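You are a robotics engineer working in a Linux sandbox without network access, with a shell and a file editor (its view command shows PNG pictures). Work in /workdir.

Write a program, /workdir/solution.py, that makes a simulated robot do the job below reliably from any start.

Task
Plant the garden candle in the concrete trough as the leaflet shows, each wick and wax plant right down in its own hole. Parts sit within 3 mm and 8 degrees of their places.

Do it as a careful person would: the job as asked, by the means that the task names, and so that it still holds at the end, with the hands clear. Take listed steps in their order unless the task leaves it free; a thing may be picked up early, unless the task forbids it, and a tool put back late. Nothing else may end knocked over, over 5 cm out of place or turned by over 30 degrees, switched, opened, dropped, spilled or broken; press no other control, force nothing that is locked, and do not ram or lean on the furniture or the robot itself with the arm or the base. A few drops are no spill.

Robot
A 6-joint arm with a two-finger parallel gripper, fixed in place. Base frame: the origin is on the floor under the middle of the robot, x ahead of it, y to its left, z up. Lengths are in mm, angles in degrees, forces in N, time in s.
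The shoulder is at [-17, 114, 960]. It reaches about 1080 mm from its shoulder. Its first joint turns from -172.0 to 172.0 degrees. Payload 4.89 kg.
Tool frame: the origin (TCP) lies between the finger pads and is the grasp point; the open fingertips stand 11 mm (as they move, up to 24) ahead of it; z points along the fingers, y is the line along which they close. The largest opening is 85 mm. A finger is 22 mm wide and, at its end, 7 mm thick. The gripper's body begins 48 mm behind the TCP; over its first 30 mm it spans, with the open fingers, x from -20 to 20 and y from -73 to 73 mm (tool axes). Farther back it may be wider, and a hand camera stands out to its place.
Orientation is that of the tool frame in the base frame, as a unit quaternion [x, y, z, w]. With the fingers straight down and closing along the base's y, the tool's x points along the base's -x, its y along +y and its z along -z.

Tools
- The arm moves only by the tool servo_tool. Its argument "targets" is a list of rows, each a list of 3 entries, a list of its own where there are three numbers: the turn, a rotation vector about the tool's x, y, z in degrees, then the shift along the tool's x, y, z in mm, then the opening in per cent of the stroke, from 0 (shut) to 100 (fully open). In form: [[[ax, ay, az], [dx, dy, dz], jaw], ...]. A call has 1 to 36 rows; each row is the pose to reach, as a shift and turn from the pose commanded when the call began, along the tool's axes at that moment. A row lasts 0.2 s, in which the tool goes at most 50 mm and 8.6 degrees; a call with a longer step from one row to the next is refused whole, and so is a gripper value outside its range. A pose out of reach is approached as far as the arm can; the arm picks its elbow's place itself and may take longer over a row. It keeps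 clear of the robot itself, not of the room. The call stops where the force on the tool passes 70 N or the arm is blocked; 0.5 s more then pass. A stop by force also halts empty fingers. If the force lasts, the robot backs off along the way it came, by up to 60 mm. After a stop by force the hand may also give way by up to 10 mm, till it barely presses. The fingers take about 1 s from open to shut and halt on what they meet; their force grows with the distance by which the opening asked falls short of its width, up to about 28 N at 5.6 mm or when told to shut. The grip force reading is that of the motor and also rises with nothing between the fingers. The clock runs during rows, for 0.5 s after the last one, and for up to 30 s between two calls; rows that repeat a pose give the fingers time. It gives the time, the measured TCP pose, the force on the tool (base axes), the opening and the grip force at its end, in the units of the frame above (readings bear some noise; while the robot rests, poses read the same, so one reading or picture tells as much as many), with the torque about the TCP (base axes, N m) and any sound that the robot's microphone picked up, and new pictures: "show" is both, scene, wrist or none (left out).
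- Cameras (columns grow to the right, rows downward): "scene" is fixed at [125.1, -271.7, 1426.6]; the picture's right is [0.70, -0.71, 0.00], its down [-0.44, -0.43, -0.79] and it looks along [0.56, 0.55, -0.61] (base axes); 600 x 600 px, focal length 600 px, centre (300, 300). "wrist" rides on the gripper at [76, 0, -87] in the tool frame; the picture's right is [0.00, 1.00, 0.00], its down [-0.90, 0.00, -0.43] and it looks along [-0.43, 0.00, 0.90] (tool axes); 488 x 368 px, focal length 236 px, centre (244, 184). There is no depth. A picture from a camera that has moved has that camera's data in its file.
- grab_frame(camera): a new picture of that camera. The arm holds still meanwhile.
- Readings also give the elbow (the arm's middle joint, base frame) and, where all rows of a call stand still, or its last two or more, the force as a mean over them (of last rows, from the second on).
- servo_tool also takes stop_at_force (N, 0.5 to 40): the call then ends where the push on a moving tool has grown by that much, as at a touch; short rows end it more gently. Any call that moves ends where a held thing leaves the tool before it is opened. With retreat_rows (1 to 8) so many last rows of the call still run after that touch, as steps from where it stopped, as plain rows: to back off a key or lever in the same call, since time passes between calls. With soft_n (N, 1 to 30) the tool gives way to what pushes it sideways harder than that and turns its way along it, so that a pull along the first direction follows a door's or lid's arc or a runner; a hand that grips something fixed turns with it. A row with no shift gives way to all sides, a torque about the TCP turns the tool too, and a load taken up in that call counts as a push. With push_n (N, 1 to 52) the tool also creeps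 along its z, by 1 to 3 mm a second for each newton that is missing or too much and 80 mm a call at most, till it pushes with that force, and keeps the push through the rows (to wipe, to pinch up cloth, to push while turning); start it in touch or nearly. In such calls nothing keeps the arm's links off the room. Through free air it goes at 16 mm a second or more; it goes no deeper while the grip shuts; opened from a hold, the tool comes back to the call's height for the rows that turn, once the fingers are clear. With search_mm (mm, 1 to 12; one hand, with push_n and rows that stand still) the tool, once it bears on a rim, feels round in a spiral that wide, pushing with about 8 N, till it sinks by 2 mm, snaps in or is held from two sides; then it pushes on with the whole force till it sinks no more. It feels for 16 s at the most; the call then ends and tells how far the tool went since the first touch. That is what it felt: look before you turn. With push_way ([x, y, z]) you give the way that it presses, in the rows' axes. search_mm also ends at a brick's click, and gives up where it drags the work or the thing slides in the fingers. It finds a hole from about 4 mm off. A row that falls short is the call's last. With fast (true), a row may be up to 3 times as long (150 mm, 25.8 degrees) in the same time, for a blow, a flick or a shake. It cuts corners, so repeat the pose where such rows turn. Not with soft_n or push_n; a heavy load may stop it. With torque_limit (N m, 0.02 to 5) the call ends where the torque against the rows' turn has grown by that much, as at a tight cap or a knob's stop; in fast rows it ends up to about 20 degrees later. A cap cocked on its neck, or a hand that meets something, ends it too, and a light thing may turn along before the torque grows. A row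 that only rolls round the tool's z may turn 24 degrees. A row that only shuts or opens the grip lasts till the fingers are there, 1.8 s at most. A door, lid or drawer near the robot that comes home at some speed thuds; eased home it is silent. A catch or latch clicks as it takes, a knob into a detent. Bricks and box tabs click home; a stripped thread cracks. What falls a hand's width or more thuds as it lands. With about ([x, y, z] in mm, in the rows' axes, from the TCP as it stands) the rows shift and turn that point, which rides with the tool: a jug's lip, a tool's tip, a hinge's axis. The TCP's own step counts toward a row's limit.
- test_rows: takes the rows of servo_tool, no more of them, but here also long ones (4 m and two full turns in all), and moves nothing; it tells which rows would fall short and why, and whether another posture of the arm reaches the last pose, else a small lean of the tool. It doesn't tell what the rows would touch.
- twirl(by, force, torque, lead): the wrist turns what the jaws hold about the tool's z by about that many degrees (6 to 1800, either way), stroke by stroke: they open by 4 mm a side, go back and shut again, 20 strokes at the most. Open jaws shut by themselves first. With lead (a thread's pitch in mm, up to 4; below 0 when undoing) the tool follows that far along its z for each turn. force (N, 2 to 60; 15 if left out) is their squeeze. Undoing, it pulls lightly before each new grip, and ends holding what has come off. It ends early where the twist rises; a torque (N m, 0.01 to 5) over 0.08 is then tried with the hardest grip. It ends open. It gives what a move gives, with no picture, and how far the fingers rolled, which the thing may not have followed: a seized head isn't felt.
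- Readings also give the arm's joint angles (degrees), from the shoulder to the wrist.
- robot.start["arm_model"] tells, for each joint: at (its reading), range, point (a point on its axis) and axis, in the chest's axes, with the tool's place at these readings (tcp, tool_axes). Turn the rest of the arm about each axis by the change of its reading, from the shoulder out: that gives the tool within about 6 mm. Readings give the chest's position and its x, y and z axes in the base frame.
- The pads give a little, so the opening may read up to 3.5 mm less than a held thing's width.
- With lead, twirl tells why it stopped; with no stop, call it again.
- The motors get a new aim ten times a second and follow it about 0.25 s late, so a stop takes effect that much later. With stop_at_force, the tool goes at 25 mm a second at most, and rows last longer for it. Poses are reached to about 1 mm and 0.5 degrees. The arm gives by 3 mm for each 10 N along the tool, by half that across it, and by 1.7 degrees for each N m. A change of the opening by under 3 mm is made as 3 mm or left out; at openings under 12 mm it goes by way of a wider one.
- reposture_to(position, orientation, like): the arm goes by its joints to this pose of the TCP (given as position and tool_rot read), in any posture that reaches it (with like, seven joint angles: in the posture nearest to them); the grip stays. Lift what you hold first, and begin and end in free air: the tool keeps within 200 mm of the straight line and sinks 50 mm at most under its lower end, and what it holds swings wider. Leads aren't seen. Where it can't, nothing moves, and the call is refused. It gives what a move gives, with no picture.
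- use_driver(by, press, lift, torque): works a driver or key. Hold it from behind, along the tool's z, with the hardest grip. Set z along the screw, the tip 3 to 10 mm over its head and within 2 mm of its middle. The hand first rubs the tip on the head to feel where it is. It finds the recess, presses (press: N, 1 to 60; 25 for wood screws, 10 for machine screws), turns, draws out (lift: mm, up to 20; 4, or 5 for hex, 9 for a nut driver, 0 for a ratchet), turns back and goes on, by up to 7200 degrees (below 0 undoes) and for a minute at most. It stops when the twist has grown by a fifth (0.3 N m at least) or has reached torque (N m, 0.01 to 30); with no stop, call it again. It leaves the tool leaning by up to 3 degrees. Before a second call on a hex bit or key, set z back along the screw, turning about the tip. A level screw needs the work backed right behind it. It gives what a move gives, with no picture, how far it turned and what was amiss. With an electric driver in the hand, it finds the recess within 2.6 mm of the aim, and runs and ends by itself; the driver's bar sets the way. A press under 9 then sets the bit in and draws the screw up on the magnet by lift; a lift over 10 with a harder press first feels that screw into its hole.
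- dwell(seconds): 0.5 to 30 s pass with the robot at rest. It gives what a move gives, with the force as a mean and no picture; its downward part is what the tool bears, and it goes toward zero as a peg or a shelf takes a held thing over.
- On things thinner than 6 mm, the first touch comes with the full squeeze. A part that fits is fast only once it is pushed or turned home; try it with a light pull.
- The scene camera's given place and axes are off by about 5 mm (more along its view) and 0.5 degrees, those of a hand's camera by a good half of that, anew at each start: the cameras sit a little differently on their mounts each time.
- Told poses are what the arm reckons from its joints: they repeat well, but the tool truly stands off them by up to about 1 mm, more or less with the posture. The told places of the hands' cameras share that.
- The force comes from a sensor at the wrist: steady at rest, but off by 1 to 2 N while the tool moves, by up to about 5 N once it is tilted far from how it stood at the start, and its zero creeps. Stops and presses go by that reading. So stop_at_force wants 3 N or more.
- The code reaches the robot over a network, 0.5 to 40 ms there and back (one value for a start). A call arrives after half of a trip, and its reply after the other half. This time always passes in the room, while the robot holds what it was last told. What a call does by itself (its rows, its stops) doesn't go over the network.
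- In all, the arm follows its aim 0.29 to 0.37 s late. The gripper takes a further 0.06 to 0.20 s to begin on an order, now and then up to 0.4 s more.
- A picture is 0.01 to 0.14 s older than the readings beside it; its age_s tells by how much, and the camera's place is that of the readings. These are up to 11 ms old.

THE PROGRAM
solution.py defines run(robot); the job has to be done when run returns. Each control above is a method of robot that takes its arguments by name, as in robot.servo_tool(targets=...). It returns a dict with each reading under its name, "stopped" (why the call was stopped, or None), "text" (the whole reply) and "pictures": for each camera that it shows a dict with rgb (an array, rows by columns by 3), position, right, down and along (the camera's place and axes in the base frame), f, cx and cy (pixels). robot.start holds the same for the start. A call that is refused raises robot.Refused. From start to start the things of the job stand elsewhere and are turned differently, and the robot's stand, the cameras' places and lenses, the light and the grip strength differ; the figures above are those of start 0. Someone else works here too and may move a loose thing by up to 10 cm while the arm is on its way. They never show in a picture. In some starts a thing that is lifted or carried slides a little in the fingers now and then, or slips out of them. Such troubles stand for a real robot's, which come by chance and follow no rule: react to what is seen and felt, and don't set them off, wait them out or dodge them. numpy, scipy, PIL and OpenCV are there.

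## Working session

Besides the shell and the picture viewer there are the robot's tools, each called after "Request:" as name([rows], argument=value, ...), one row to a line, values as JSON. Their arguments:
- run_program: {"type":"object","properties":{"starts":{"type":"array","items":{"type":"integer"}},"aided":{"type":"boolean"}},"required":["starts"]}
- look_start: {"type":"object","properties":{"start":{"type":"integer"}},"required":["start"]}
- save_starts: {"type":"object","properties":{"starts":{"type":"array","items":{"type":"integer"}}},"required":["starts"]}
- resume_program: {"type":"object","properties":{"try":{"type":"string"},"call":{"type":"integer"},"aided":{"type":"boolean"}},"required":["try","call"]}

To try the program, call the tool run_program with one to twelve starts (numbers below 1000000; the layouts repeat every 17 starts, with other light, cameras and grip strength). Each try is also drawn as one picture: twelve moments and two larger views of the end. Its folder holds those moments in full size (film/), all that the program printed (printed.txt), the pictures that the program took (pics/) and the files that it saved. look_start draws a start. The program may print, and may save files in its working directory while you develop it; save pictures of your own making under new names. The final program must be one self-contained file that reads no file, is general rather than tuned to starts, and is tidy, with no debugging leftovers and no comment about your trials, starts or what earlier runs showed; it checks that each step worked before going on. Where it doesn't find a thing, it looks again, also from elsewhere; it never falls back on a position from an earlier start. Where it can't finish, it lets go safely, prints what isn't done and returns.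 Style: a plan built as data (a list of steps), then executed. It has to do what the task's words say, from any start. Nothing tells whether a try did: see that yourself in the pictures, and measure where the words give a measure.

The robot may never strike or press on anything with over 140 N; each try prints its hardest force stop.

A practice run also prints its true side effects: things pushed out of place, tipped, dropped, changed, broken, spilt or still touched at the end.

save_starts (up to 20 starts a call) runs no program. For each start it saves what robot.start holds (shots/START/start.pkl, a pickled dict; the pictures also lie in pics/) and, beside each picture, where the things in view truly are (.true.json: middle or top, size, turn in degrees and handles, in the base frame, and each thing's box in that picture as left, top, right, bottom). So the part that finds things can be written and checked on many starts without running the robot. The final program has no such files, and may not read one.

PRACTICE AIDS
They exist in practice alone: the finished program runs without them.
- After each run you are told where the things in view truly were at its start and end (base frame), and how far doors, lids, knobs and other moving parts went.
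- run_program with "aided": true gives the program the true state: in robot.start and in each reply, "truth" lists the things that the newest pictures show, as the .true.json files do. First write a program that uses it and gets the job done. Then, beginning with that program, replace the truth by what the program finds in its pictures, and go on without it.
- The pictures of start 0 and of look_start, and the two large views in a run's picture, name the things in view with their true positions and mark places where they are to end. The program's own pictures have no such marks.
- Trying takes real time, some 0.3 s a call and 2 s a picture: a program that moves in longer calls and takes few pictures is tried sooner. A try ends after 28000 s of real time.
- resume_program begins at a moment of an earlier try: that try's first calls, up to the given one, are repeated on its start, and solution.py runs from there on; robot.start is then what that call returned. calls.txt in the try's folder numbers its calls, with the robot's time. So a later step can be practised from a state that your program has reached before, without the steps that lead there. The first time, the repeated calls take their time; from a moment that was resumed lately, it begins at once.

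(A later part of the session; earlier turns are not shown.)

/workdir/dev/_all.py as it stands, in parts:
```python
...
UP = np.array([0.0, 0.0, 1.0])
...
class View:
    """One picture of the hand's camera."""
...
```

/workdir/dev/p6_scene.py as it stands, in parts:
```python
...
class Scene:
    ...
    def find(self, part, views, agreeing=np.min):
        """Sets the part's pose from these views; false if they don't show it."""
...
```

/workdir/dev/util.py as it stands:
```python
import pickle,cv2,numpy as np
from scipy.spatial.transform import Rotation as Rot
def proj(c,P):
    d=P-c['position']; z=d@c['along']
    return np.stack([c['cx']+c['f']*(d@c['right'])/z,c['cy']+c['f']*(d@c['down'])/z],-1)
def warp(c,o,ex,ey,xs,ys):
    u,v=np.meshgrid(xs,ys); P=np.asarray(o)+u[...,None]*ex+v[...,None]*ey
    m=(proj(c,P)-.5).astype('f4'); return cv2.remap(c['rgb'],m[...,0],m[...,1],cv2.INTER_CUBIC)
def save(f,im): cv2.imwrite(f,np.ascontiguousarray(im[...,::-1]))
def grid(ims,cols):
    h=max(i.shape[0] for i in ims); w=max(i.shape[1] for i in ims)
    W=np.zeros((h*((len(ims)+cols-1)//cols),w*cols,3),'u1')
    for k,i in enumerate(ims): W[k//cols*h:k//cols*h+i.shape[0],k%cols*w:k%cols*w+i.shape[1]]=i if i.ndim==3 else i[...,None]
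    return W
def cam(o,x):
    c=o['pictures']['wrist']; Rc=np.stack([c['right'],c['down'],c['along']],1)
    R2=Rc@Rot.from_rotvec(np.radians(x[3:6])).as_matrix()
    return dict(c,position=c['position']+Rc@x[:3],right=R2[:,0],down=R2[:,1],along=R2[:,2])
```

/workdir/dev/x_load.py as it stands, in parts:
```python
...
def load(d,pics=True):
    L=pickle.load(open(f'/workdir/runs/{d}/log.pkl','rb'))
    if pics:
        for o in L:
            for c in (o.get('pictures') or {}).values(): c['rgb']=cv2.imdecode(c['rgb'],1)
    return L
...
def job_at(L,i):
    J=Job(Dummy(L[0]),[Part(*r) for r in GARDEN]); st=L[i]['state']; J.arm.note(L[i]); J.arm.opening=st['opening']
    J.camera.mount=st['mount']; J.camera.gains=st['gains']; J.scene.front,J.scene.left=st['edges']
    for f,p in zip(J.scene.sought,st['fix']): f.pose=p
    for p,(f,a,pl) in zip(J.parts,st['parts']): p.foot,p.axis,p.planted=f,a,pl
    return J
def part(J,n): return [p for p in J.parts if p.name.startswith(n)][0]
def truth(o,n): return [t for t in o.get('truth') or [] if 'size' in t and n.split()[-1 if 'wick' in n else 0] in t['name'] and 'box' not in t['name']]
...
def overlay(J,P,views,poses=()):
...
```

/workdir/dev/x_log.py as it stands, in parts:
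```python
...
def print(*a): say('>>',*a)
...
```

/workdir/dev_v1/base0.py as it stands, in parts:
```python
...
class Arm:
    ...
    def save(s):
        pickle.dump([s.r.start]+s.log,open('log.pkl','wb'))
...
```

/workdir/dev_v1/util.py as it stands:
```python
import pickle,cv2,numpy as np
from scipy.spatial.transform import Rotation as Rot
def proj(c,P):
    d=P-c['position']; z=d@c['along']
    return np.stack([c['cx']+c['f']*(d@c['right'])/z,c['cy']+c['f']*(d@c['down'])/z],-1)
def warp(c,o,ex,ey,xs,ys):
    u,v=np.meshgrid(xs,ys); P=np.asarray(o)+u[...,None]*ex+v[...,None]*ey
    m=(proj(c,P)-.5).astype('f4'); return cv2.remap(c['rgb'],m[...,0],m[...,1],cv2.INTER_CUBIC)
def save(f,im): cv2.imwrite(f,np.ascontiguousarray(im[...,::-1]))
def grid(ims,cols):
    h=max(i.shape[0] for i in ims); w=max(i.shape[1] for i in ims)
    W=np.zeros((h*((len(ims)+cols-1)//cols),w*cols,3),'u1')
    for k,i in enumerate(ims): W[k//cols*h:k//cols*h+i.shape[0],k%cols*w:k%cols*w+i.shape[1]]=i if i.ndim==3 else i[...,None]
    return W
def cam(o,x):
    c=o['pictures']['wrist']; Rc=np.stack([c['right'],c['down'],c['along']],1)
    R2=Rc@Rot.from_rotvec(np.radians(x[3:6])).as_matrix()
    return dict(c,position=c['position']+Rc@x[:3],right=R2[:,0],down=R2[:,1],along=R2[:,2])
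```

```bash
cd /workdir && cat dev/p6_scene.py
```

```text
# ---------------------------------------------------------------- the scene

class Scene:
    """Where everything is, as far as the pictures have shown it."""

    DEEP, LONG = 700.0, 1600.0
    ENOUGH = 30.0

    def __init__(self, parts):
        self.parts = parts
        self.trough = Trough([part.spot for part in parts])
        self.sought = [
            self.trough, Leaflet("leaflet"), Leaflet("leaflet"),
            Fixture("board", "wood", (112, 176), TABLE + 20), Fixture("board", "wood", (112, 176), TABLE + 20),
            Fixture("blue box", "blue", (165, 48), TABLE + 26), Fixture("pink box", "rose", (105, 52), TABLE + 34),
            Fixture("white box", "paper", (125, 44), TABLE + 40)]
        self.front = self.left = None

    @property
    def fixtures(self):
        return [fixture for fixture in self.sought if fixture.pose is not None]

    @property
    def boards(self):
        return [fixture for fixture in self.fixtures if fixture.name == "board"]

    @property
    def region(self):
        return np.array([[self.front, self.left - self.LONG], [self.front + self.DEEP, self.left]])

    def solids(self, without=()):
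        return [solid for fixture in self.fixtures if fixture not in without for solid in fixture.solids()]

    def placed(self, without=()):
        return [part for part in self.parts if part.foot is not None and part not in without]

    def distance(self, points, without=()):
        """From each point to the nearest thing on the table."""
        return np.min([thing.distance(points) for thing in self.solids(without) + self.placed(without)], 0)

    def twins(self, part):
        return [other for other in self.placed([part]) if other.colour == part.colour]

    def decoys(self, part):
        """Other things that show the part's colour."""
        printed = [solid for fixture in self.fixtures for solid in fixture.solids()
                   if fixture.name == "leaflet" or (fixture.colour, part.colour) == ("rose", "pink")]
        return printed + [Box(twin.centre, frame_about(twin.axis), [7, 7, twin.middle + 3]) for twin in self.twins(part)]

    def map_fixtures(self, views):
        self.front, self.left = table_edges(views)
        for fixture in self.sought:
            if fixture.pose is None:
                fixture.locate(views, *self.region, self.fixtures)

    def seat(self, part):
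        """Where the part's foot belongs."""
        return self.trough.hole(part.spot) - part.kind.depth * UP

    def carry_along(self):
        for part in self.parts:
            if part.planted:
                part.put(self.seat(part), UP)

    def moved(self, views):
        """Fixtures whose edges aren't where they were. Those that are well seen are corrected."""
        doubtful = []
        for fixture in self.fixtures:
            pose, count, looked = fixture.refine(views, fixture.pose, self.fixtures)
            if looked > 25 and count < 0.25 * looked:
                doubtful.append(fixture)
            elif count > 40 and fixture is not self.trough:
                fixture.pose = pose
        return doubtful

    def sighting(self, part, views, centre, axis):
        return Sighting(part, part.keeping_pace(views), centre, axis, self.solids(), self.decoys(part))

    def agreement(self, part, views):
        """How well each view agrees with the part's pose, leaving out those in which it would be hidden."""
        overlap, seen = self.sighting(part, views, part.centre, part.axis).overlaps(part.centre, part.axis)
        return overlap[seen > 0.3]

    def refit(self, part, views, centre, axis):
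        """A pose near the given one, and how well each view that sees it agrees."""
        sighting = self.sighting(part, views, centre, axis)
        if axis[2] < 1:
            centre, axis, _ = sighting.fit(centre, axis)
        if angle_between(axis, UP) < (27 if part.has_stem else 6):
            centre, axis = sighting.fit(centre, UP, turning=False)[0], UP
        overlap, seen = sighting.overlaps(centre, axis)
        foot = centre - part.middle * axis
        gap = foot[2] - part.lowest(axis) - TABLE
        return foot - (gap if gap < 3 else 0) * UP, axis, overlap[seen > 0.3]

    def unrest(self, part, foot, axis):
        """By how many millimetres a pose floats, overhangs its support or cuts into something."""
        points = foot + part.points @ frame_about(axis).T
        gaps = np.minimum(self.distance(points, [part]), points[:, 2] - TABLE)
        support = cv2.convexHull(points[gaps < max(gaps.min(), 0) + 4, :2].astype("f4"))
        overhang = -cv2.pointPolygonTest(support, (foot + part.middle * axis)[:2].tolist(), True)
        cut = -gaps.min() if axis[2] < 0.94 else 0
        return np.maximum(np.array([gaps.min(), overhang, cut]) - 3, 0).sum()

    def find(self, part, views, agreeing=np.min):
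        """Sets the part's pose from these views; false if they don't show it."""
        guesses = part.guesses(part.keeping_pace(views), self.solids(), self.decoys(part), self.region)
        found = []
        before = [] if part.foot is None else [(part.centre, part.axis)]
        for guess, known in itertools.chain(before, zip(guesses, [None] * 10)):
            seeing = [view for view in views if view.sample(view.free, guess[None, None])[1].item() > 0.5]
            seeing = sorted(seeing, key=lambda view: np.linalg.norm(view.at - guess))[:4]
            if not seeing:
                continue
            centre, axis, _ = self.sighting(part, seeing, guess, None).search(guess, known)
            foot, axis, overlaps = self.refit(part, seeing, centre, axis if part.has_stem or axis[2] > 0 else -axis)
            if len(overlaps) and all(twin.distance(foot + part.middle * axis) > 3 for twin in self.twins(part)):
                doubt = min(0.015 * self.unrest(part, foot, axis), 0.3 if len(overlaps) > 1 else 0.1)
                found.append((agreeing(overlaps) - 0.1 / len(overlaps) - doubt, foot, axis))
                if found[-1][0] > 0.62:
                    break
        quality, foot, axis = max(found, key=lambda item: item[0], default=(0, None, None))
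        if quality > (0.5 if agreeing is np.min else 0.4):
            part.foot, part.axis = foot, axis
            return True
        return False

    def gaps(self, centres, radii, without=()):
        """The free room round each set of balls. Fingers may come closer to flat tops than to the rest."""
        x, y, z = np.moveaxis(centres, -1, 0)
        room = np.minimum(np.minimum(z - TABLE + 2, self.left - 4 - y), self.front + self.DEEP - x)
        room = np.minimum(room - radii, self.ENOUGH).ravel()
        points, radii = centres.reshape(-1, 3), np.broadcast_to(radii, x.shape).ravel()
        reach = radii + self.ENOUGH
        for k, thing in enumerate(self.solids(without) + self.placed(without)):
            low, high = thing.bounds
            near = np.flatnonzero(points[:, 2] - reach < high[2])
            for i in (0, 1):
                near = near[np.abs(points[near, i] - (low[i] + high[i]) / 2) < reach[near] + (high[i] - low[i]) / 2]
            wax = 2 * (k == 0) * (points[near, 2] > high[2])
            room[near] = np.minimum(room[near], thing.distance(points[near]) - radii[near] + wax)
        return room.reshape(x.shape).min(-1)


# ---------------------------------------------------------------- planning

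DOWN = np.diag([-1.0, 1.0, -1.0])
LEANS = np.r_[np.arange(-112.5, 113, 7.5), -150, -135, -120, 120, 135, 150]
SPINS = np.arange(0, 360, 15.0)

# Where on the pad a part is gripped (behind the fingertip, off its middle) and how much that is disliked.
PAD_SPOTS = [(11, 0, 0), (7.5, 0, 3), (5.5, 0, 6), (5.5, 4, 9), (5.5, -4, 9)]
CORNER_SPOTS = [(2.6, 0, 15), (2.2, 8.5, 25), (2.2, -8.5, 25)]


class Holds:
    """Ways to hold a part: across its axis, where lean 0 holds it from above, or by its two ends."""

    def __init__(self, part, endways=False):
        self.endways = endways
        self.width = part.hull.top if endways else part.kind.width
        if endways:
            ways = [(-90, twist, part.hull.top / 2, 40) for twist in (-90, 90)]
        else:
            ways = [(lean, 0, height, 3 * k) for lean in LEANS for k, height in enumerate(part.kind.grips)]
        spots = PAD_SPOTS + (CORNER_SPOTS if part.kind is WICK else [])
        lean, twist, self.height, extra, depth, side, cost = np.array([a + b for a in ways for b in spots]).T
        self.cost = cost + extra
        self.R = DOWN @ turn([0, 1.0, 0], lean) @ turn(UP, twist)
        self.point = np.stack([side, 0 * side, fingertip(self.width) - depth], 1)

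    def tool(self, k, spin, foot, frame):
        """The tool's pose for hold k, turned by spin about the part's axis, which is the frame's z."""
        R = frame @ turn(UP, spin) @ self.R[k]
        return foot + self.height[k][..., None] * frame[:, 2] - (R @ self.point[k][..., None])[..., 0], R


class Move:
    """One way to take a part and put it somewhere: into its hole, or down on the table at rest."""

    def __init__(self, part, holds, k, opening, pick_spin, put_spin, rest):
        self.part, self.frame = part, frame_about(part.axis)
        self.holds, self.k, self.opening = holds, k, opening
        self.pick_spin, self.put_spin, self.rest = pick_spin, put_spin, rest

    def pick(self):
        frame = swing(self.frame[:, 2], self.part.axis) @ self.frame
        return self.holds.tool(self.k, self.pick_spin, self.part.foot, frame)

    def put(self, foot, axis):
        return self.holds.tool(self.k, self.put_spin, foot, frame_about(axis))


class Planner:
    BACK, LIFT, LET_GO = 45.0, 35.0, 8.0
    PACE = np.array([1, 1, 1, 0.45, 0.45, 0.2])
    # How much wider than the part the fingers open, the least room round them, and the dislike of that.
    MARGINS = [(14, 2.0, 0), (8, 1.5, 20), (6, -1.0, 80)]

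    def __init__(self, arm, scene):
        self.arm, self.kin, self.scene = arm, arm.kin, scene
        self.load = np.zeros((0, 3))
        self.shunned = []

    def room(self, q, opening, without=(), loaded=True):
        """The free room round hand, wrist and load in each posture."""
        load = self.load if loaded else self.load[:0]
        hand = hand_balls(round(min(opening, STROKE)))
        p, R = self.kin.forward(q)
        local = np.concatenate([hand[:, :3], load])
        links, link_radii = self.kin.balls(q)
        centres = np.concatenate([p[:, None] + local @ R.transpose(0, 2, 1), links], 1)
        radii = np.r_[hand[:, 3] + 2 * (hand[:, 2] < -40), np.zeros(len(load)), link_radii + 7]
        return self.scene.gaps(centres.astype("f4"), radii.astype("f4"), without)

    def effort(self, q):
        """Dislike of postures that are far away, near a limit or have given trouble."""
        cost = 0.03 * np.abs((q - self.arm.q) * self.PACE).sum(1)
        cost += 0.6 * np.maximum(15 - np.minimum(q - self.kin.LOW, self.kin.HIGH - q), 0).sum(1)
        for bad in self.shunned:
            cost += 60 * np.exp(-np.abs(q - bad).max(1) / 25)
        return cost

    def rate(self, p, R, stages, without, least):
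        """The cost of each pose. Stages are (way back along the tool, shift, opening) from it."""
        tilt = angle_between(R[:, :, 2], -UP)
        live = np.flatnonzero(tilt < 85)
        room = np.full(len(p), np.inf)
        for back, shift, opening in stages:
            q = self.kin.inverse(p[live] - back * R[live, :, 2] + shift, R[live])
            reached = self.kin.allowed(q)
            live, q = live[reached], q[reached]
            room[live] = np.minimum(room[live], self.room(q, opening, without, loaded=False))
            live = live[room[live] > least]
        cost = np.full(len(p), np.inf)
        cost[live] = (self.effort(self.kin.inverse(p[live], R[live])) + (tilt[live] / 10) ** 2
                      + 1.2 * np.maximum(7 - room[live], 0) ** 2)
        return cost

    def best_spins(self, part, holds, wanted, spins, foot, axis, opening, least):
        """For each hold, the lowest cost of using it on a part in this pose, and the spin for that."""
        stages = [(back, 0, opening) for back in (0, 15, 30, self.BACK)]
        stages += [(0, up * UP, holds.width) for up in (0, 15, self.LIFT)]
        k = np.repeat(np.flatnonzero(wanted), len(spins))
        p, R = holds.tool(k, np.resize(spins, len(k)), foot, frame_about(axis))
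        cost = np.full((len(wanted), len(spins)), np.inf)
        cost[wanted] = self.rate(p, R, stages, [part], least).reshape(-1, len(spins))
        return cost.min(1), spins[cost.argmin(1)]

    def free_places(self, count):
        """Bare places on the table, well within reach."""
        scene = self.scene
        x, y = np.meshgrid(np.arange(scene.front + 70, 850, 15), scene.trough.pose[1] + np.arange(-360, 361, 15))
        points = np.stack([x.ravel(), y.ravel(), np.full(x.size, TABLE + 15)], 1)
        room = np.minimum(scene.distance(points), scene.left - 100 - points[:, 1])
        out = np.linalg.norm(points[:, :2] - self.kin.base[:2], axis=1)
        scores = np.minimum(room, 110) - 0.15 * np.abs(out - 560) - 0.03 * np.linalg.norm(points - self.arm.p, axis=1)
        scores[room < 45] = -np.inf
        for _ in range(count):
            if np.isfinite(scores.max()):
                best = points[scores.argmax()]
                yield np.r_[best[:2], TABLE]
                scores[np.linalg.norm(points - best, axis=1) < 90] = -np.inf

    def rests(self, part):
        """Poses in which the part could be laid down, and how much each is disliked."""
        tilt = angle_between(part.axis, UP)
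        for place, lying, way in itertools.product(self.free_places(3), part.kind.rests, (60, 90, 120, -60, -90, -120)):
            axis = heading(np.degrees(np.arctan2(place[1], place[0])) + way, lying)
            foot = place - part.middle * axis * [1, 1, 0] + part.lowest(axis) * UP
            yield (foot, axis), 50 + 0.6 * lying + 80 * (lying > tilt - 15)

    def moves(self, part, holds, into_hole, spare, least):
        """Each goal's best move with these holds, and its cost."""
        opening, loose = min(holds.width + spare, STROKE), holds.width + self.LET_GO
        everything = np.ones(len(holds.cost), bool)
        picks, spins = self.best_spins(part, holds, everything, SPINS, part.foot, part.axis, opening, least)
        picks = picks + holds.cost
        wanted = np.isfinite(picks)

        def best(rest, detour, *goal):
            puts, put_spins = self.best_spins(part, holds, wanted, *goal)
            k = np.argmin(picks + puts)
            return picks[k] + puts[k] + detour, Move(part, holds, k, opening, spins[k], put_spins[k], rest)

        found = []
        if wanted.any() and into_hole and not holds.endways:
            found.append(best(None, 0, SPINS, self.scene.seat(part), UP, loose, 1.0))
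        if wanted.any() and not (found and found[0][0] < 70):
            found += [best(rest, detour, np.array([0.0, 180.0]), *rest, loose, 2.0) for rest, detour in self.rests(part)]
        return found

    def move(self, part, into_hole):
        """The best way to bring the part into its hole, or else into a better pose; None if it is hemmed in."""
        cost, move = np.inf, None
        for spare, least, worry in self.MARGINS[:2 if self.shunned else 3]:
            for holds in (Holds(part), Holds(part, endways=True)):
                for new, other in self.moves(part, holds, into_hole, spare, least):
                    if new + worry < cost:
                        cost, move = new + worry, other
                if cost < worry + 130:
                    return move
        return move

    def touch(self, spot, shifts, without):
        """The best pose for the shut fingertips to rest on a spot and go through these shifts, or None."""
        azimuth, lean, spin = (a.ravel() for a in np.meshgrid(np.arange(0, 360, 45), [0, 15, 30], SPINS))
        R = Rotation.from_rotvec(heading(azimuth) * lean[:, None], degrees=True).as_matrix() @ turn(UP, spin) @ DOWN
        p = spot - fingertip(0) * R[:, :, 2]
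        costs = self.rate(p, R, [(0, shift, 0) for shift in (0, 20 * UP, 55 * UP, *shifts)], without, 1.5)
        return (p[costs.argmin()], R[costs.argmin()]) if np.isfinite(costs.min()) else None

    def ways_out(self, points, without):
        """Level directions in which a body can slide, those toward the most room first."""
        ways = heading(SPINS)
        moved = points + np.arange(0, 41, 10)[:, None, None, None] * ways[:, None]
        room = np.minimum(self.scene.distance(moved, without), moved[..., 0] - self.scene.front - 10).min(-1)
        return [ways[k] for k in np.argsort(-room[-1]) if room[:, k].min() > room[0, k] - 2]

    def viewpoint(self, marks, earlier, distance, slants, beside=None, without=()):
        """A posture from which the camera sees the marks from a new side."""
        point = marks.mean(0)
        azimuth, slant, roll, way = (a.ravel() for a in np.meshgrid(
            np.arange(0, 360, 30), slants, np.arange(0, 360, 30), distance * np.array([1, 1.25, 1.6])))
        out = heading(azimuth, slant)
        side = heading(azimuth + 90)
        frames = np.stack([np.cross(side, -out), side, -out], -1)
        R = frames @ turn(UP, roll) @ turn([0, 1.0, 0], CAMERA_SLANT - 9)
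        eyes = point + way[:, None] * out
        q = self.kin.inverse(eyes - R @ CAMERA_AT, R)
        good = self.kin.allowed(q)
        q, out, way = q[good], out[good], way[good]
        cost = self.effort(q) + 25 * (way / distance - 1) + 0.1 * angle_between(R[good, :, 2], -UP)
        if beside is not None:
            cost += 0.15 * np.abs((q - beside) * self.PACE).sum(1)
        for view in earlier:
            cost += 0.8 * np.maximum(65 - angle_between(out, view.at - point), 0)
        lines = marks[:, None, None] + np.linspace(8, 0.9 * distance, 20)[:, None, None] * out
        cost += 90 * (self.scene.distance(lines, without) < 2).any(1).mean(0)
        cost[self.room(q, self.arm.opening) < 18] = np.inf
        if not np.isfinite(cost).any():
            raise Trouble("there is no place from which to look")
        return q[cost.argmin()]

    def raised(self, q, height):
        """The posture with the shoulder raised till the tool is at this height, its direction kept."""
        options = q - np.outer(np.arange(0, 50), [0, 1, 0, 1, 0, 0])
        options = options[self.kin.allowed(options) | (np.arange(50) == 0)]
        return options[np.abs(self.kin.forward(options)[0][:, 2] - height).argmin()]

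    def route(self, goal):
        """Corners of a free way in joint space."""
        start, routes = self.arm.q, []
        for height in (None, 830, 870, 910, 960, 1020, 1100, 1200):
            corners = [start] + ([self.raised(q, height) for q in (start, goal)] if height else []) + [goal]
            corners = [start] + [b for a, b in zip(corners, corners[1:]) if np.abs(a - b).max() > 0.01]
            q = np.concatenate([start[None]] + [np.linspace(a, b, int(np.abs((b - a) * self.PACE).max() * 1.5) + 2)
                                                for a, b in zip(corners, corners[1:])])
            room = self.room(q, self.arm.opening)
            run = np.cumsum(np.r_[0, np.abs(np.diff(q, axis=0) * self.PACE).max(1)])
            needed = np.minimum(np.minimum(room[0] - 1 + 1.5 * run, room[-1] - 1 + 1.5 * (run[-1] - run)), 20)
            routes.append(((room - needed).min(), corners))
            if routes[-1][0] >= 0:
                break
        shortfall, corners = max(routes, key=lambda item: item[0])
        if shortfall < -12:
            self.shunned.append(goal)
            raise Trouble("the way is blocked")
        return corners
```

```bash
cd /workdir && cat dev/p7_job.py
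```

```text
# ---------------------------------------------------------------- the job

class Job:
    # Tool positions and outward leans from which the camera sees the whole table.
    SURVEY = [(430, 540, 1040, 0), (430, 220, 1040, 0), (430, -100, 1040, 0), (570, 40, 1040, 0),
              (570, 400, 1040, 0), (720, 520, 1060, 12), (720, 200, 1060, 12), (720, -160, 1060, 12)]
    ATTEMPTS = 14

    def __init__(self, robot, parts):
        self.robot, self.parts = robot, parts
        self.arm, self.camera, self.scene = Arm(robot), Camera(), Scene(parts)
        self.planner = Planner(self.arm, self.scene)
        self.overview, self.drawn_aside = [], []
        self.held = self.held_width = None

    # Moving and looking.

    def view(self):
        reply = self.arm.reply
        if "wrist" not in reply["pictures"]:
            reply = dict(reply, pictures=self.robot.grab_frame(camera="wrist")["pictures"])
        return View(reply, self.camera)

    def run_through(self, poses, show=False):
        done = self.arm.follow(poses, show)
        self.check_hold()
        if not done:
            raise Trouble(f"the arm was {self.arm.reply['stopped']}")

    def check_hold(self):
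        if self.held and abs(self.arm.width - self.held_width) > 4:
            self.held.last_seen, self.held_width = self.arm.p, self.arm.width
            if self.arm.width > 3:
                raise Trouble("it has shifted in the fingers")
            self.forget_load()
            raise Trouble("it slipped from the fingers")

    def go(self, q, show=False):
        corners = self.planner.route(q)
        try:
            self.run_through(self.arm.sweep(corners) or self.arm.still(1), show)
        except Trouble:
            self.planner.shunned.append(q)
            raise

    def look_at(self, marks, earlier, distance, slants, **wishes):
        self.go(self.planner.viewpoint(np.atleast_2d(marks), earlier, distance, slants, **wishes), show=True)
        return self.view()

    def look_over(self, place):
        """Two views of the table round a place."""
        views = []
        for _ in range(2):
            views.append(self.look_at(np.r_[place[:2], TABLE + 20], views, 330, (8, 22, 34)))
        return views

    def sweep_table(self):
        poses = self.SURVEY if self.arm.p[1] > 220 else self.SURVEY[2::-1] + self.SURVEY[4:2:-1] + self.SURVEY[:4:-1]
        views = []
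        for *position, lean in poses:
            q = self.arm.kin.inverse(np.array(position, float), turn([0, 1.0, 0], -lean) @ DOWN)
            corners = [self.arm.q, q] if self.scene.front is None else self.planner.route(q)
            self.run_through(self.arm.sweep(corners) or self.arm.still(1), show=True)
            views.append(self.view())
        return views

    def recheck(self, views):
        """Looks afresh for those fixtures that the views don't show where they were."""
        scene = self.scene
        doubtful = scene.moved(views)
        for fixture in doubtful:
            place = fixture.pose[:2]
            fresh = self.look_over(place)
            others = [other for other in scene.fixtures if other not in doubtful]
            if fixture.locate(fresh, place - 260, place + 260, others) and fixture is scene.trough:
                scene.trough.settle(fresh)
                scene.carry_along()
        return doubtful

    def leads(self, part):
        """Yields whenever the part seems to be found: where it was, round there, or anywhere on the table."""
        scene = self.scene
        if part.foot is not None:
            yield
        likely = [] if part.last_seen is None else [part.last_seen]
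        likely += [board.pose for board in scene.boards[::-1]] * (part.kind is WICK)
        nooks = [scene.trough.pose] + [(scene.front + x, scene.left - y)
                                       for x, y in ((550, 800), (550, 150), (150, 1200), (450, 1200))]
        for place in likely + [None] + nooks:
            part.put(None, None)
            views = self.sweep_table() if place is None else self.look_over(place)
            self.recheck(views)
            if any(scene.find(part, some, agreeing=np.median) for some in [views] + [[view] for view in views]):
                yield
        part.put(None, None)

    def close_views(self, part, count):
        """Views from several sides that agree on how the part lies; None if it isn't there."""
        scene, arm, views, pair = self.scene, self.arm, [], None
        for _ in range(count + 4):
            part.advance(arm.clock + 4)
            marks = part.centre + np.outer([-0.3, 0, 0.3], part.hull.top * part.axis)
            views.append(self.look_at(marks, views, 170, (20, 38, 54), without=[part]))
            part.advance(views[-1].time)
            if not scene.find(part, views):
                views, pair = views[-1:], None
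                if self.recheck(views):
                    views = []
                    continue
                if not scene.find(part, views):
                    return None
            if pair is None:
                self.run_through(arm.still(8), show=True)
                pair = views[-1], self.view()
            part.measure_drift(*pair)
            agreement = scene.agreement(part, views)
            if len(agreement) >= count and agreement.min() > 0.5:
                return views
        return None

    def examine(self, part, count=3):
        """Finds out how a part lies, and its loose neighbours too."""
        scene = self.scene
        for _ in self.leads(part):
            views = self.close_views(part, count)
            if views:
                break
        else:
            raise Trouble("it is nowhere to be seen")
        part.last_seen = part.centre
        if len(views) > 1:
            if self.recheck(views):
                scene.find(part, views)
            for other in scene.placed([part]):
                if not other.planted and np.linalg.norm(other.centre - part.centre) < 110:
                    scene.find(other, views)
        return views

    def find_hole(self, part, beside):
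        """Looks at the trough and measures its holes."""
        trough, views = self.scene.trough, []
        for _ in range(5):
            marks = trough.hole(part.spot) + 6 * AROUND[::4]
            views.append(self.look_at(marks, views, 190, (8, 20, 32), beside=beside))
            if self.recheck(views[-1:]):
                views = []
                continue
            trough.settle(views[-1:])
            self.scene.carry_along()
            if trough.dark_disc(views[-1], trough.hole(part.spot)) is not None:
                return
        raise Trouble("its hole isn't to be seen")

    # Handling.

    def forget_load(self):
        self.held, self.planner.load = None, np.zeros((0, 3))

    def pick(self, part, move, views):
        arm, scene = self.arm, self.scene
        arm.opening = min(move.holds.width + 14, STROKE)
        p, R = move.pick()
        self.go(arm.kin.inverse(p - Planner.BACK * R[:, 2], R), show=True)
        view = self.view()
        part.advance(view.time)
        part.foot, part.axis, _ = scene.refit(part, views + [view, view], part.centre, part.axis)
        if np.any(scene.agreement(part, [view]) < 0.55):
            raise Trouble("it has been moved")
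        part.advance(arm.clock + 4)
        p, R = move.pick()
        arm.opening = move.opening
        self.run_through(arm.line(p - 30 * R[:, 2], R))
        part.advance(arm.clock + 2.6)
        p, R = move.pick()
        arm.follow(arm.line(p, R, 5), stop_at_force=6)
        if np.linalg.norm(arm.p - p) > 3.5:
            self.planner.shunned.append(arm.q)
            raise Trouble("the fingers met something on the way to it")
        if np.linalg.norm(arm.p - p) > 0.8 and not arm.reply["stopped"]:
            arm.follow([(p, R)], stop_at_force=6)
        arm.grip(0)
        if abs(arm.width - move.holds.width) > 3:
            self.planner.shunned.append(arm.q)
            raise Trouble(f"the fingers shut to {arm.width} mm")
        self.held, self.held_width = part, arm.width
        self.planner.load = (part.foot + part.points @ frame_about(part.axis).T - arm.p) @ arm.R
        part.put(None, None)
        self.run_through(arm.line(arm.p + Planner.LIFT * UP, step=10))

    def let_go(self):
        arm = self.arm
        arm.grip(min(arm.width + Planner.LET_GO, STROKE))
        self.held.last_seen = arm.p
        self.forget_load()
        self.run_through(arm.line(arm.p - Planner.BACK * arm.R[:, 2], step=9))

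    def lay_down(self, part, move):
        arm = self.arm
        p, R = move.put(*move.rest)
        self.go(arm.kin.inverse(p + Planner.LIFT * UP, R))
        self.run_through(arm.line(p + 13 * UP, R))
        arm.follow(arm.line(p - 1.5 * UP, R, 1.5), stop_at_force=3)
        self.check_hold()
        self.let_go()
        part.put(*move.rest)

    def insert(self, part, move):
        arm, scene = self.arm, self.scene
        depth = part.kind.depth
        for reach in (5, 9, 12):
            p, R = move.put(scene.seat(part), UP)
            self.find_hole(part, arm.kin.inverse(p + Planner.LIFT * UP, R))
            p, R = move.put(scene.seat(part), UP)
            self.go(arm.kin.inverse(p + Planner.LIFT * UP, R))
            self.run_through(arm.line(p + (depth + 12) * UP, R))
            arm.follow(arm.line(p, R, 2), stop_at_force=4)
            self.check_hold()
            entered = max(p[2] + depth - 4.5, arm.p[2] - 6)
            for rows, options in ((6, {}), (3, {"search_mm": reach})):
                if arm.p[2] > entered:
                    arm.push(7, arm.still(rows), **options)
                    self.check_hold()
            if arm.p[2] <= entered:
                arm.push(15, arm.still(8))
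                self.let_go()
                part.put(scene.seat(part), UP)
                return
            self.run_through(arm.line(arm.p + 25 * UP, step=8))
        raise Trouble("it doesn't go into its hole")

    def reach_over(self, p, R, show=False):
        self.arm.opening = 0
        self.go(self.arm.kin.inverse(p + 55 * UP, R), show)

    def feel_down(self, p, R, beyond):
        """Lowers the shut fingertips to a pose and a little beyond; tells whether they touched something."""
        self.run_through(self.arm.line(p + 14 * UP, R))
        return not self.arm.follow(self.arm.line(p - beyond * UP, R, 2), stop_at_force=4)

    def press_home(self, part):
        """Presses on top of a part that stands in its hole, and feels whether it is right down."""
        arm, scene = self.arm, self.scene
        part.put(scene.seat(part), UP)
        pose = self.planner.touch(part.foot + part.hull.top * UP, [], [part])
        if pose is None:
            raise Trouble("its top can't be reached")
        p, R = pose
        self.reach_over(p, R, show=True)
        if np.any(scene.agreement(part, [self.view()]) < 0.45):
            raise Trouble("it doesn't stand in its hole")
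        if self.feel_down(p, R, 3):
            arm.push(15, arm.still(8))
        height = arm.p[2] - p[2]
        print("press height", round(height, 1))
        self.run_through(arm.line(p + 45 * UP, R, 12))
        if abs(height) > 2.5:
            raise Trouble(f"its top is felt {height:.1f} mm from where it belongs")
        part.planted = True

    def draw(self, spots, body, without, length, newtons, sinking):
        """Slides a thing toward free room with the fingertips pressed on its top; gives the way, or None."""
        arm = self.arm
        for way, spot in itertools.product(self.planner.ways_out(body, without)[:8], spots):
            pose = self.planner.touch(spot, [k * (length * way - sinking * UP) for k in (0.3, 0.6, 1)], without)
            if pose is not None:
                self.reach_over(*pose)
                if self.feel_down(*pose, 3 + sinking):
                    arm.push(newtons, arm.line(arm.p + length * way, step=3))
                self.run_through(arm.line(arm.p + 50 * UP, step=10))
                return length * way
        return None

    def make_room(self, part):
        """Draws a board a little away from a wick that lies beside it, or else the part itself into the open."""
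        scene = self.scene
        for board in scene.boards * (part.kind is WICK):
            if board not in self.drawn_aside and 0 < board.solids()[0].distance(part.centre) < 22:
                self.drawn_aside.append(board)
                riders = [other for other in scene.placed([part]) if board.solids()[0].distance(other.foot) < 1]
                spots = board.place([(0, y, board.top) for y in (0, -30, 30, -55, 55)])
                spots = spots[scene.distance(spots, [board]) > 20]
                way = self.draw(spots, board.place(board.outline(UP)[0] - 10 * UP), [board, *riders], 30, 10, 0)
                if way is not None:
                    board.pose = board.pose + way
                    for rider in riders:
                        rider.foot = rider.foot + way
                    return
        top = part.centre.copy()
        top[2] = part.foot[2] + part.lowest(-part.axis)
        body = part.centre + np.outer([-0.2, 0, 0.2], part.hull.top * part.axis)
        way = self.draw([top], body, [part], 45, 4, 10 * part.has_stem)
        if way is None:
            self.planner.shunned.clear()
            raise Trouble("the fingers can't get at it")
        part.foot = part.foot + way / 2

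    def recover(self):
        """Gets the hand empty and clear after a trouble."""
        arm, planner = self.arm, self.planner
        if self.held:
            lowest = (planner.load @ arm.R.T)[:, 2].min()
            for place in planner.free_places(3):
                q = arm.kin.inverse(place + (Planner.LIFT - lowest) * UP, arm.R)
                if arm.kin.allowed(q) and planner.room(q[None], arm.width)[0] > 15:
                    self.go(q)
                    break
            arm.follow(arm.line(arm.p - 70 * UP, step=3), stop_at_force=4)
            self.let_go()
        elif planner.room(arm.q[None], arm.width)[0] < 15:
            arm.grip(min(max(arm.width + 6, arm.opening), STROKE))
            arm.follow(arm.line(arm.p - 30 * arm.R[:, 2] + 10 * UP, step=8), stop_at_force=15)

    def shift(self, part, views, into_hole):
        """Takes a part into its hole, or to where it lies better; true if it went into the hole."""
        part.advance(self.arm.clock + 10)
        move = self.planner.move(part, into_hole)
        print("move", part.name, part.centre.round(1), "tilt", angle_between(part.axis, UP).round(), *(("k", move.k, "ends" * move.holds.endways, "rest", move.rest and angle_between(move.rest[1], UP).round()) if move else ("DRAW",)), *([f"drift {np.linalg.norm(part.drift):.1f}"] * int(part.drift.any())))
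        if move is None:
            self.make_room(part)
            return False
        self.pick(part, move, views)
        if move.rest:
            self.lay_down(part, move)
        else:
            self.insert(part, move)
        return not move.rest

    def calm(self, part):
        """One go at a part that may be creeping over the table; true once it lies still."""
        self.examine(part, count=1)
        if not part.drift.any():
            return True
        self.shift(part, self.examine(part), into_hole=False)
        return False

    def bring(self, part):
        """One go at planting a part; true once it is right down in its hole."""
        views = self.examine(part)
        in_hole = np.linalg.norm(part.foot[:2] - self.scene.seat(part)[:2]) < 4 and part.axis[2] > 0.97
        if in_hole or self.shift(part, views, into_hole=True):
            self.press_home(part)
        return part.planted

    def persist(self, action, part):
        """Repeats an action till it is done, or has failed in the same way again and again."""
        self.planner.shunned, troubles = [], []
        for _ in range(self.ATTEMPTS):
            try:
                self.recover()
                if action(part):
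                    return
            except (Trouble, self.robot.Refused) as trouble:
                print(f"{part.name}: {trouble}")
                troubles.append(str(trouble))
                if troubles[-3:] == [str(trouble)] * 3 and not self.held:
                    return

    # The steps of the plan.

    def survey(self):
        for _ in range(3):
            self.overview = self.sweep_table()
            self.camera.balance(self.overview)
            self.scene.map_fixtures(self.overview)
            if self.scene.trough.pose is not None:
                return
        raise Trouble("the trough is nowhere to be seen")

    def calibrate(self):
        """Learns from the trough's holes how the camera sits on its mount."""
        trough, views = self.scene.trough, []
        for _ in range(12):
            self.planner.shunned = [view.posture for view in views]
            views.append(self.look_at(trough.hole((0, 0)), views, 215, (15, 28, 38)))
            if self.recheck(views[-1:]):
                views = []
            elif len(views) >= 4 and trough.calibrate(views, self.camera) < 0.9:
                return
        raise Trouble("the trough's holes can't be measured")

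    def take_stock(self):
        """Goes through the first pictures again with the camera's true seat, and finds the parts in them."""
        scene = self.scene
        for view in self.overview:
            view.seat(self.camera.mount)
        scene.map_fixtures(self.overview)
        for fixture in scene.fixtures[1:]:
            fixture.pose = fixture.refine(self.overview, fixture.pose, scene.fixtures)[0]
        for part in self.parts:
            scene.find(part, self.overview, agreeing=np.median)

    def steady(self):
        """A plant that has tipped over may creep away; such a one is laid down afresh before anything else."""
        tipped = [part for part in self.parts if part.has_stem and (part.foot is None or part.axis[2] < 1)]
        for part in sorted(tipped, key=lambda part: -2 if part.foot is None else part.axis[2]):
            self.persist(self.calm, part)

    def plant(self, *names):
        """Plants the parts of one step of the leaflet; those that lie or stand far off go in first."""
        parts = [part for part in self.parts if part.name in names and not part.planted]
        for part in sorted(parts, key=lambda p: 0 if p.foot is None else 500 * p.axis[2] - np.hypot(*p.foot[:2])):
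            self.persist(self.bring, part)

    def inspect(self):
        """Looks at the planted parts once more, and plants again what isn't in its hole."""
        scene, views = self.scene, []
        self.recover()
        for slants in ((8, 20), (20, 32)):
            views.append(self.look_at(scene.trough.hole((0, 0)) + 15 * UP, views, 250, slants))
        self.recheck(views)
        for part in self.parts:
            part.planted = part.planted and scene.agreement(part, views).max(initial=0) > 0.5
        self.plant(*(part.name for part in self.parts))

    def stand_clear(self):
        self.recover()
        if self.scene.front is not None:
            self.go(self.arm.kin.inverse(np.array([430.0, 220.0, 1040.0]), DOWN))


# The leaflet's garden: each part's colour, kind and hole in the trough's own frame.
GARDEN = [
    ("left wick", "brown", WICK, (-47, -14.5)),
    ("right wick", "brown", WICK, (47, -14.5)),
    ("tall cactus", "dark green", TALL, (-80, 26.5)),
    ("purple rosette", "purple", rosette(19), (-27, 26.5)),
    ("round cactus", "light green", ROUND, (27, 26.5)),
    ("orange rosette", "orange", rosette(19), (80, 26.5)),
    ("pink bloom", "pink", BLOOM, (-93, -26.5)),
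    ("teal rosette", "teal", rosette(20), (0, -26.5)),
    ("yellow bloom", "yellow", BLOOM, (93, -26.5)),
]

PLAN = [
    (Job.survey,),
    (Job.calibrate,),
    (Job.take_stock,),
    (Job.steady,),
    (Job.plant, "left wick", "right wick"),
    (Job.plant, "tall cactus", "purple rosette", "round cactus", "orange rosette"),
    (Job.plant, "pink bloom", "teal rosette", "yellow bloom"),
    (Job.inspect,),
]


def run(robot):
    job = Job(robot, [Part(*row) for row in GARDEN])
    for steps in (PLAN, [(Job.stand_clear,)]):
        try:
            for step, *arguments in steps:
                step(job, *arguments)
        except (Trouble, robot.Refused) as trouble:
            print(f"Stopped in {step.__name__}: {trouble}")
    missing = [part.name for part in job.parts if not part.planted]
    print("Not done: " + ", ".join(missing) if missing else "All wicks and plants are in their holes.")
```

```bash
cd /workdir && cat dev/x_log.py dev/x_load.py dev/t_exam.py dev/rep.py dev/ed.py dev/x_resume.py
```

```text
import pickle, sys, time, traceback, builtins
_run=run
class Rec:
    def __init__(s,robot): s.r=robot; s.start=robot.start; s.log=[robot.start]; s.Refused=robot.Refused; s.t=time.process_time()
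    def __getattr__(s,n):
        f=getattr(s.r,n)
        def g(**k):
            fr=sys._getframe(1); st=[]; part=None
            while fr:
                if type(fr.f_locals.get('self')).__name__=='Job':
                    if fr.f_code.co_name not in('run_through','go'): st.append(fr.f_code.co_name)
                    part=part or (fr.f_code.co_name!='inspect' and fr.f_locals.get('part',None)); s.job=fr.f_locals['self']
                fr=fr.f_back
            cpu=time.process_time()-s.t
            o=f(**k); s.t=time.process_time(); o['tag']='/'.join(st[::-1]); o['part']=getattr(part,'name',''); o['args']={a:b for a,b in k.items() if a!='targets'}; s.log.append(o)
            J=s.job; o['state']=dict(mount=J.camera.mount.copy(),gains=J.camera.gains.copy(),edges=(J.scene.front,J.scene.left),fix=[f.pose for f in J.scene.sought],parts=[(p.foot,p.axis,p.planted) for p in J.parts],q=J.arm.q,opening=J.arm.opening)
            say('#%d'%(len(s.log)-1),o['part'][:6],'/'.join(st[::-1][-3:]),'t',o.get('clock'),'cpu %.1f'%cpu,o.get('position'),'tilt %d'%angle_between(Rotation.from_quat(o['tool_rot']).as_matrix()[:,2],-UP) if 'tool_rot' in o else '','F',o.get('ft_force'),'w',o.get('width'),'P'*bool(o.get('pictures')),(o.get('stopped') or '')[:70],o.get('the tool went since the first touch',''))
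            return o
        return g
LINES=[]
def say(*a): LINES.append(' '.join(str(x) for x in a))
def print(*a): say('>>',*a)
def run(robot):
    r=Rec(robot)
    try: _run(r)
    except Exception: say('>> CRASH',traceback.format_exc())
    for o in r.log:
        for c in (o.get('pictures') or {}).values(): c['rgb']=cv2.imencode('.png',np.ascontiguousarray(c['rgb']))[1]
    pickle.dump(r.log,open('log.pkl','wb')); open('trace.txt','w').write('\n'.join(LINES)+'\n')
    builtins.print(LINES[-1][-300:])
import sys,time,glob,re,os; sys.path.insert(0,'/workdir/dev')
from util import *
exec(open('/workdir/dev/_all.py').read())
np.set_printoptions(linewidth=220,suppress=True,precision=1)
def load(d,pics=True):
    L=pickle.load(open(f'/workdir/runs/{d}/log.pkl','rb'))
    if pics:
        for o in L:
            for c in (o.get('pictures') or {}).values(): c['rgb']=cv2.imdecode(c['rgb'],1)
    return L
class Dummy:
    def __init__(s,o): s.start=o; s.Refused=KeyError
def job_at(L,i):
    J=Job(Dummy(L[0]),[Part(*r) for r in GARDEN]); st=L[i]['state']; J.arm.note(L[i]); J.arm.opening=st['opening']
    J.camera.mount=st['mount']; J.camera.gains=st['gains']; J.scene.front,J.scene.left=st['edges']
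    for f,p in zip(J.scene.sought,st['fix']): f.pose=p
    for p,(f,a,pl) in zip(J.parts,st['parts']): p.foot,p.axis,p.planted=f,a,pl
    return J
def part(J,n): return [p for p in J.parts if p.name.startswith(n)][0]
def truth(o,n): return [t for t in o.get('truth') or [] if 'size' in t and n.split()[-1 if 'wick' in n else 0] in t['name'] and 'box' not in t['name']]
def pics(L,idx,cols=3,sc=1,out='/tmp/a.png'):
    ims=[]
    for i in idx:
        im=L[i]['pictures']['wrist']['rgb'].copy(); cv2.putText(im,str(i),(3,14),0,.5,(255,0,0),1); ims.append(cv2.resize(im,None,fx=sc,fy=sc,interpolation=cv2.INTER_AREA))
    save(out,grid(ims,cols))
def overlay(J,P,views,poses=()):
    ims=[]
    for v in views:
        im=v.rgb.astype('u1').copy(); m=v.layer(P.colour)>0
        im[(cv2.dilate(m.astype('u1'),np.ones((3,3)))>0)&~m]=(255,255,0)
        for (f,a),c in zip([(P.foot,P.axis)]+list(poses),[(255,0,0),(0,0,255)]):
            px=v.project(f+P.outline.points@frame_about(a).T)[0]; cv2.polylines(im,[cv2.convexHull((px*16).astype('i4'))],True,c,1,cv2.LINE_AA,4)
        c=np.clip(v.project(P.centre)[0].astype(int),[80,80],[408,288]); ims.append(cv2.resize(im[c[1]-80:c[1]+80,c[0]-80:c[0]+80],None,fx=2,fy=2))
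    return ims
# replays the examine episodes of logged runs through Scene.find
exec(open('/workdir/dev/x_load.py').read())
import multiprocessing as mp
def one(d):
    L=load(d); out=[]; i=1; seen=set()
    while i<len(L):
        o=L[i]
        if 'examine' in o['tag'] and 'look_over' not in o['tag'] and 'sweep' not in o['tag'] and 'look_at' in o['tag']:
            j=i; idx=[]
            while j<len(L) and L[j]['part']==o['part'] and 'examine' in L[j]['tag'] and 'look_over' not in L[j]['tag'] and 'sweep' not in L[j]['tag'] and len(idx)<3:
                if L[j].get('pictures') and 'look_at' in L[j]['tag']: idx.append(j)
                j+=1
            J=job_at(L,i); P=part(J,o['part']); i=j
            if len(idx)<3 or P.foot is None or P.planted: continue
            T=[t for t in truth(L[idx[-1]],P.name)]
            if not T: continue
            for tw in J.scene.twins(P):   # twin from truth when known pose is off
                if min(np.linalg.norm(tw.foot+26*tw.axis-t['centre']) for t in T)>6: tw.foot=None
            views=[]; res=[]; t0=time.process_time()
            for k in idx:
                views.append(View(L[k],J.camera)); ok=J.scene.find(P,views)
                c=P.foot+P.hull.top/2*P.axis; t=min(truth(L[k],P.name) or T,key=lambda t:np.linalg.norm(c-t['centre']))
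                dt=angle_between(P.axis,UP)-t['tilt']
                if not P.has_stem: dt=min(abs(dt),abs(180-angle_between(P.axis,UP)-t['tilt']))
                res.append((ok,np.linalg.norm(c-t['centre']),dt))
            out.append((d,idx,P.name,t['tilt'],res,J.scene.agreement(P,views),J.scene.unrest(P,P.foot,P.axis),time.process_time()-t0))
        else: i+=1
    return out
ds=[os.path.basename(d) for a in sys.argv[1:] for d in sorted(glob.glob(f'/workdir/runs/{a}*'))]
with mp.Pool(2) as p: R=sum(p.map(one,ds,1),[])
for d,idx,n,tilt,res,ag,un,cpu in R:
    if not all(r[0] for r in res) or res[-1][1]>2.5 or abs(res[-1][2])>6 or res[1][1]>6 or un>1: print(d,idx,n,tilt,[(int(a),round(b,1),round(c)) for a,b,c in res],(ag*100).round(),round(un,1),round(cpu,1))
print(len(R),'episodes; err',np.percentile([r[4][-1][1] for r in R],[50,90]),'single',np.percentile([r[4][0][1] for r in R],[50,90]),'min agreement',np.percentile([100*r[5].min(initial=1) for r in R],[1,5,20,50]),'cpu',np.mean([r[-1] for r in R]))
exec(open('/workdir/dev/x_load.py').read())
for d in sorted(sum([glob.glob(f'/workdir/runs/{a}*') for a in sys.argv[1:]],[]),key=lambda d:(d.split('_')[0],int(d.split('start')[1]))):
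    d=os.path.basename(d)
    if not os.path.exists(f'/workdir/runs/{d}/log.pkl'): print(d,'NO LOG'); continue
    L=load(d,False); T=open(f'/workdir/runs/{d}/trace.txt').read().split('\n'); out=[]; last=0; H=[]
    for l in T:
        if l.startswith('#'): last=int(l.split()[0][1:])
        elif l.startswith('>> press'): H.append(float(l.split()[-1]))
        elif l.startswith('>> move'):
            if 'tilt 0.0' not in l or 'None' not in l: out.append((last,re.sub(r'\[.*\] ','',l[8:]).replace('.0','').replace(' rest None','')))
        elif l and 'All wicks' not in l: out.append((last,l.strip('> ')[:170]))
    ref=None; nre=0; ns=0
    for i,o in enumerate(L[1:],1):
        F=o.get('ft_force',[0,0,0])
        if np.hypot(*F[:2])>7 or abs(F[2])>19: out.append((i,f"F{np.array(F).round()} {o['tag'].split('/')[-1]}"))
        if 'search_mm' in o['args']: out.append((i,f"search {o['part'][:6]} {o.get('the tool went since the first touch')} {o['clock']-L[i-1]['clock']:.0f}s"))
        if 'recheck' in o['tag'] and 'recheck' not in L[i-1].get('tag',''): out.append((i,'recheck'))
        if '/search' in o['tag'] and '/search' not in L[i-1].get('tag',''): out.append((i,'SEARCH '+o['part'][:6]))
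        held=o['state']['opening']==0 and o.get('width',0)>5
        if not held: ref=None
        elif o.get('pictures') and truth(o,o['part']):
            R=Rot.from_quat(o['tool_rot']).as_matrix(); c=min([(np.array(t['centre'])-o['position'])@R for t in truth(o,o['part'])],key=np.linalg.norm)
            if ref is None: ref=c
            elif np.linalg.norm(c-ref)>1.8: out.append((i,f"SLID {o['part'][:6]} {c-ref}")); ref=c
    print(d,len(L),'calls',L[-1].get('clock'),'s press',min(H+[0]),max(H+[-9]),'OK' if any('All wicks' in l for l in T) else 'FAILED','| '+'; '.join(f'#{i} {m}' for i,m in sorted(out,key=lambda x:x[0])))
def sub(f,a,b):
    f='/workdir/dev/'+f; s=open(f).read(); assert s.count(a)==1,(f,a,s.count(a)); open(f,'w').write(s.replace(a,b))


def restore(robot, d, i):
    L=pickle.load(open(f'/workdir/runs/{d}/log.pkl','rb')); st=L[i]['state']
    robot.start.setdefault('arm_model',L[0]['arm_model'])
    J=Job(robot,[Part(*r) for r in GARDEN]); J.arm.opening=st['opening']
    J.camera.mount=st['mount']; J.camera.gains=st['gains']; J.scene.front,J.scene.left=st['edges']
    for f,p in zip(J.scene.sought,st['fix']): f.pose=p
    for p,(f,a,pl) in zip(J.parts,st['parts']): p.foot,p.axis,p.planted=f,a,pl
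    return J
```

```bash
cd /workdir && export OMP_NUM_THREADS=1 && time python dev/t_exam.py 010 2>&1 | tail -40
```

```text
010_start11 [15, 17, 19] left wick 0 [(1, np.float64(10.1), 0), (1, np.float64(47.8), 79), (1, np.float64(7.2), 20)] [29. 69. 90.] 5.8 1.0
010_start2 [15, 16, 17] right wick 0 [(1, np.float64(6.2), 0), (1, np.float64(5.0), 0), (1, np.float64(5.0), 0)] [82. 85. 80.] 0.0 0.6
010_start2 [56, 58, 59] round cactus 0 [(1, np.float64(4.6), 174), (1, np.float64(6.9), 173), (1, np.float64(0.5), 0)] [83. 92. 92.] 0.0 0.8
010_start3 [177, 178, 179] teal rosette 137 [(1, np.float64(14.0), -6), (1, np.float64(4.5), -2), (1, np.float64(14.9), -137)] [32. 80. 45.] 0.0 1.1
010_start3 [181, 182, 183] teal rosette 136 [(1, np.float64(0.9), -137), (1, np.float64(17.8), -137), (1, np.float64(24.0), -136)] [78. 62. 20.] 0.0 1.6
010_start7 [214, 215, 216] round cactus 0 [(1, np.float64(4.1), 173), (1, np.float64(6.9), 174), (1, np.float64(0.4), 0)] [82. 91. 92.] 0.0 0.8
010_start9 [54, 55, 56] right wick 0 [(1, np.float64(14.8), 0), (1, np.float64(3.4), 9), (1, np.float64(11.6), 0)] [64. 80.] 0.0 2.2
144 episodes; err [0.9 1.6] single [3.5 6.5] min agreement [30.3 73.6 78.6 83.4] cpu 0.7639523817986112
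real	1m2.735s
user	1m55.124s
sys	0m1.507s
```

```bash
cd /workdir && export OMP_NUM_THREADS=1 && cat > /tmp/w.py <<'E'
exec(open('/workdir/dev/x_load.py').read())
ims=[]
for d,idx,n in (('010_start11',[15,17,19],'left'),('010_start2',[15,16,17],'right'),('010_start9',[54,55,56],'right')):
    L=load(d); J=job_at(L,idx[0]); P=part(J,n); V=[]
    print(P.foot,P.axis,[ (t['centre'],t['tilt']) for t in truth(L[idx[0]],P.name)])
    for k in idx:
        V.append(View(L[k],J.camera)); J.scene.find(P,V); print(P.foot,P.axis)
    t=min(truth(L[idx[-1]],P.name),key=lambda t:np.linalg.norm(P.centre-t['centre']))
    ims+=overlay(J,P,V,[(np.array(t['centre'])-26*UP,UP)])
save('/tmp/a.png',grid(ims,3))
E
python /tmp/w.py
```

```text
[739.5 457.4 740. ] [0. 0. 1.] [([735.0, 514.0, 771.0], 0), ([740.0, 457.0, 771.0], 0)]
[734.2 514.3 755.1] [0. 0. 1.]
[703.4 577.9 752.2] [ 0.4 -0.9  0.2]
[743.8 500.6 747.4] [-0.2  0.3  0.9]
[658.3 492.3 740. ] [0. 0. 1.] [([658.0, 494.0, 771.0], 0), ([658.0, 436.0, 771.0], 0)]
[655.5 440.  749. ] [0. 0. 1.]
[657.8 436.  740. ] [0. 0. 1.]
[657.9 435.5 740. ] [0. 0. 1.]
[651.2 243.9 766. ] [0. 0. 1.] [([744.0, 257.0, 792.0], 0), ([651.0, 243.0, 792.0], 0)]
[649.4 240.4 751.5] [0. 0. 1.]
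[648.  238.1 763.5] [0.1 0.1 1. ]
[649.8 240.4 754.7] [0. 0. 1.]
```

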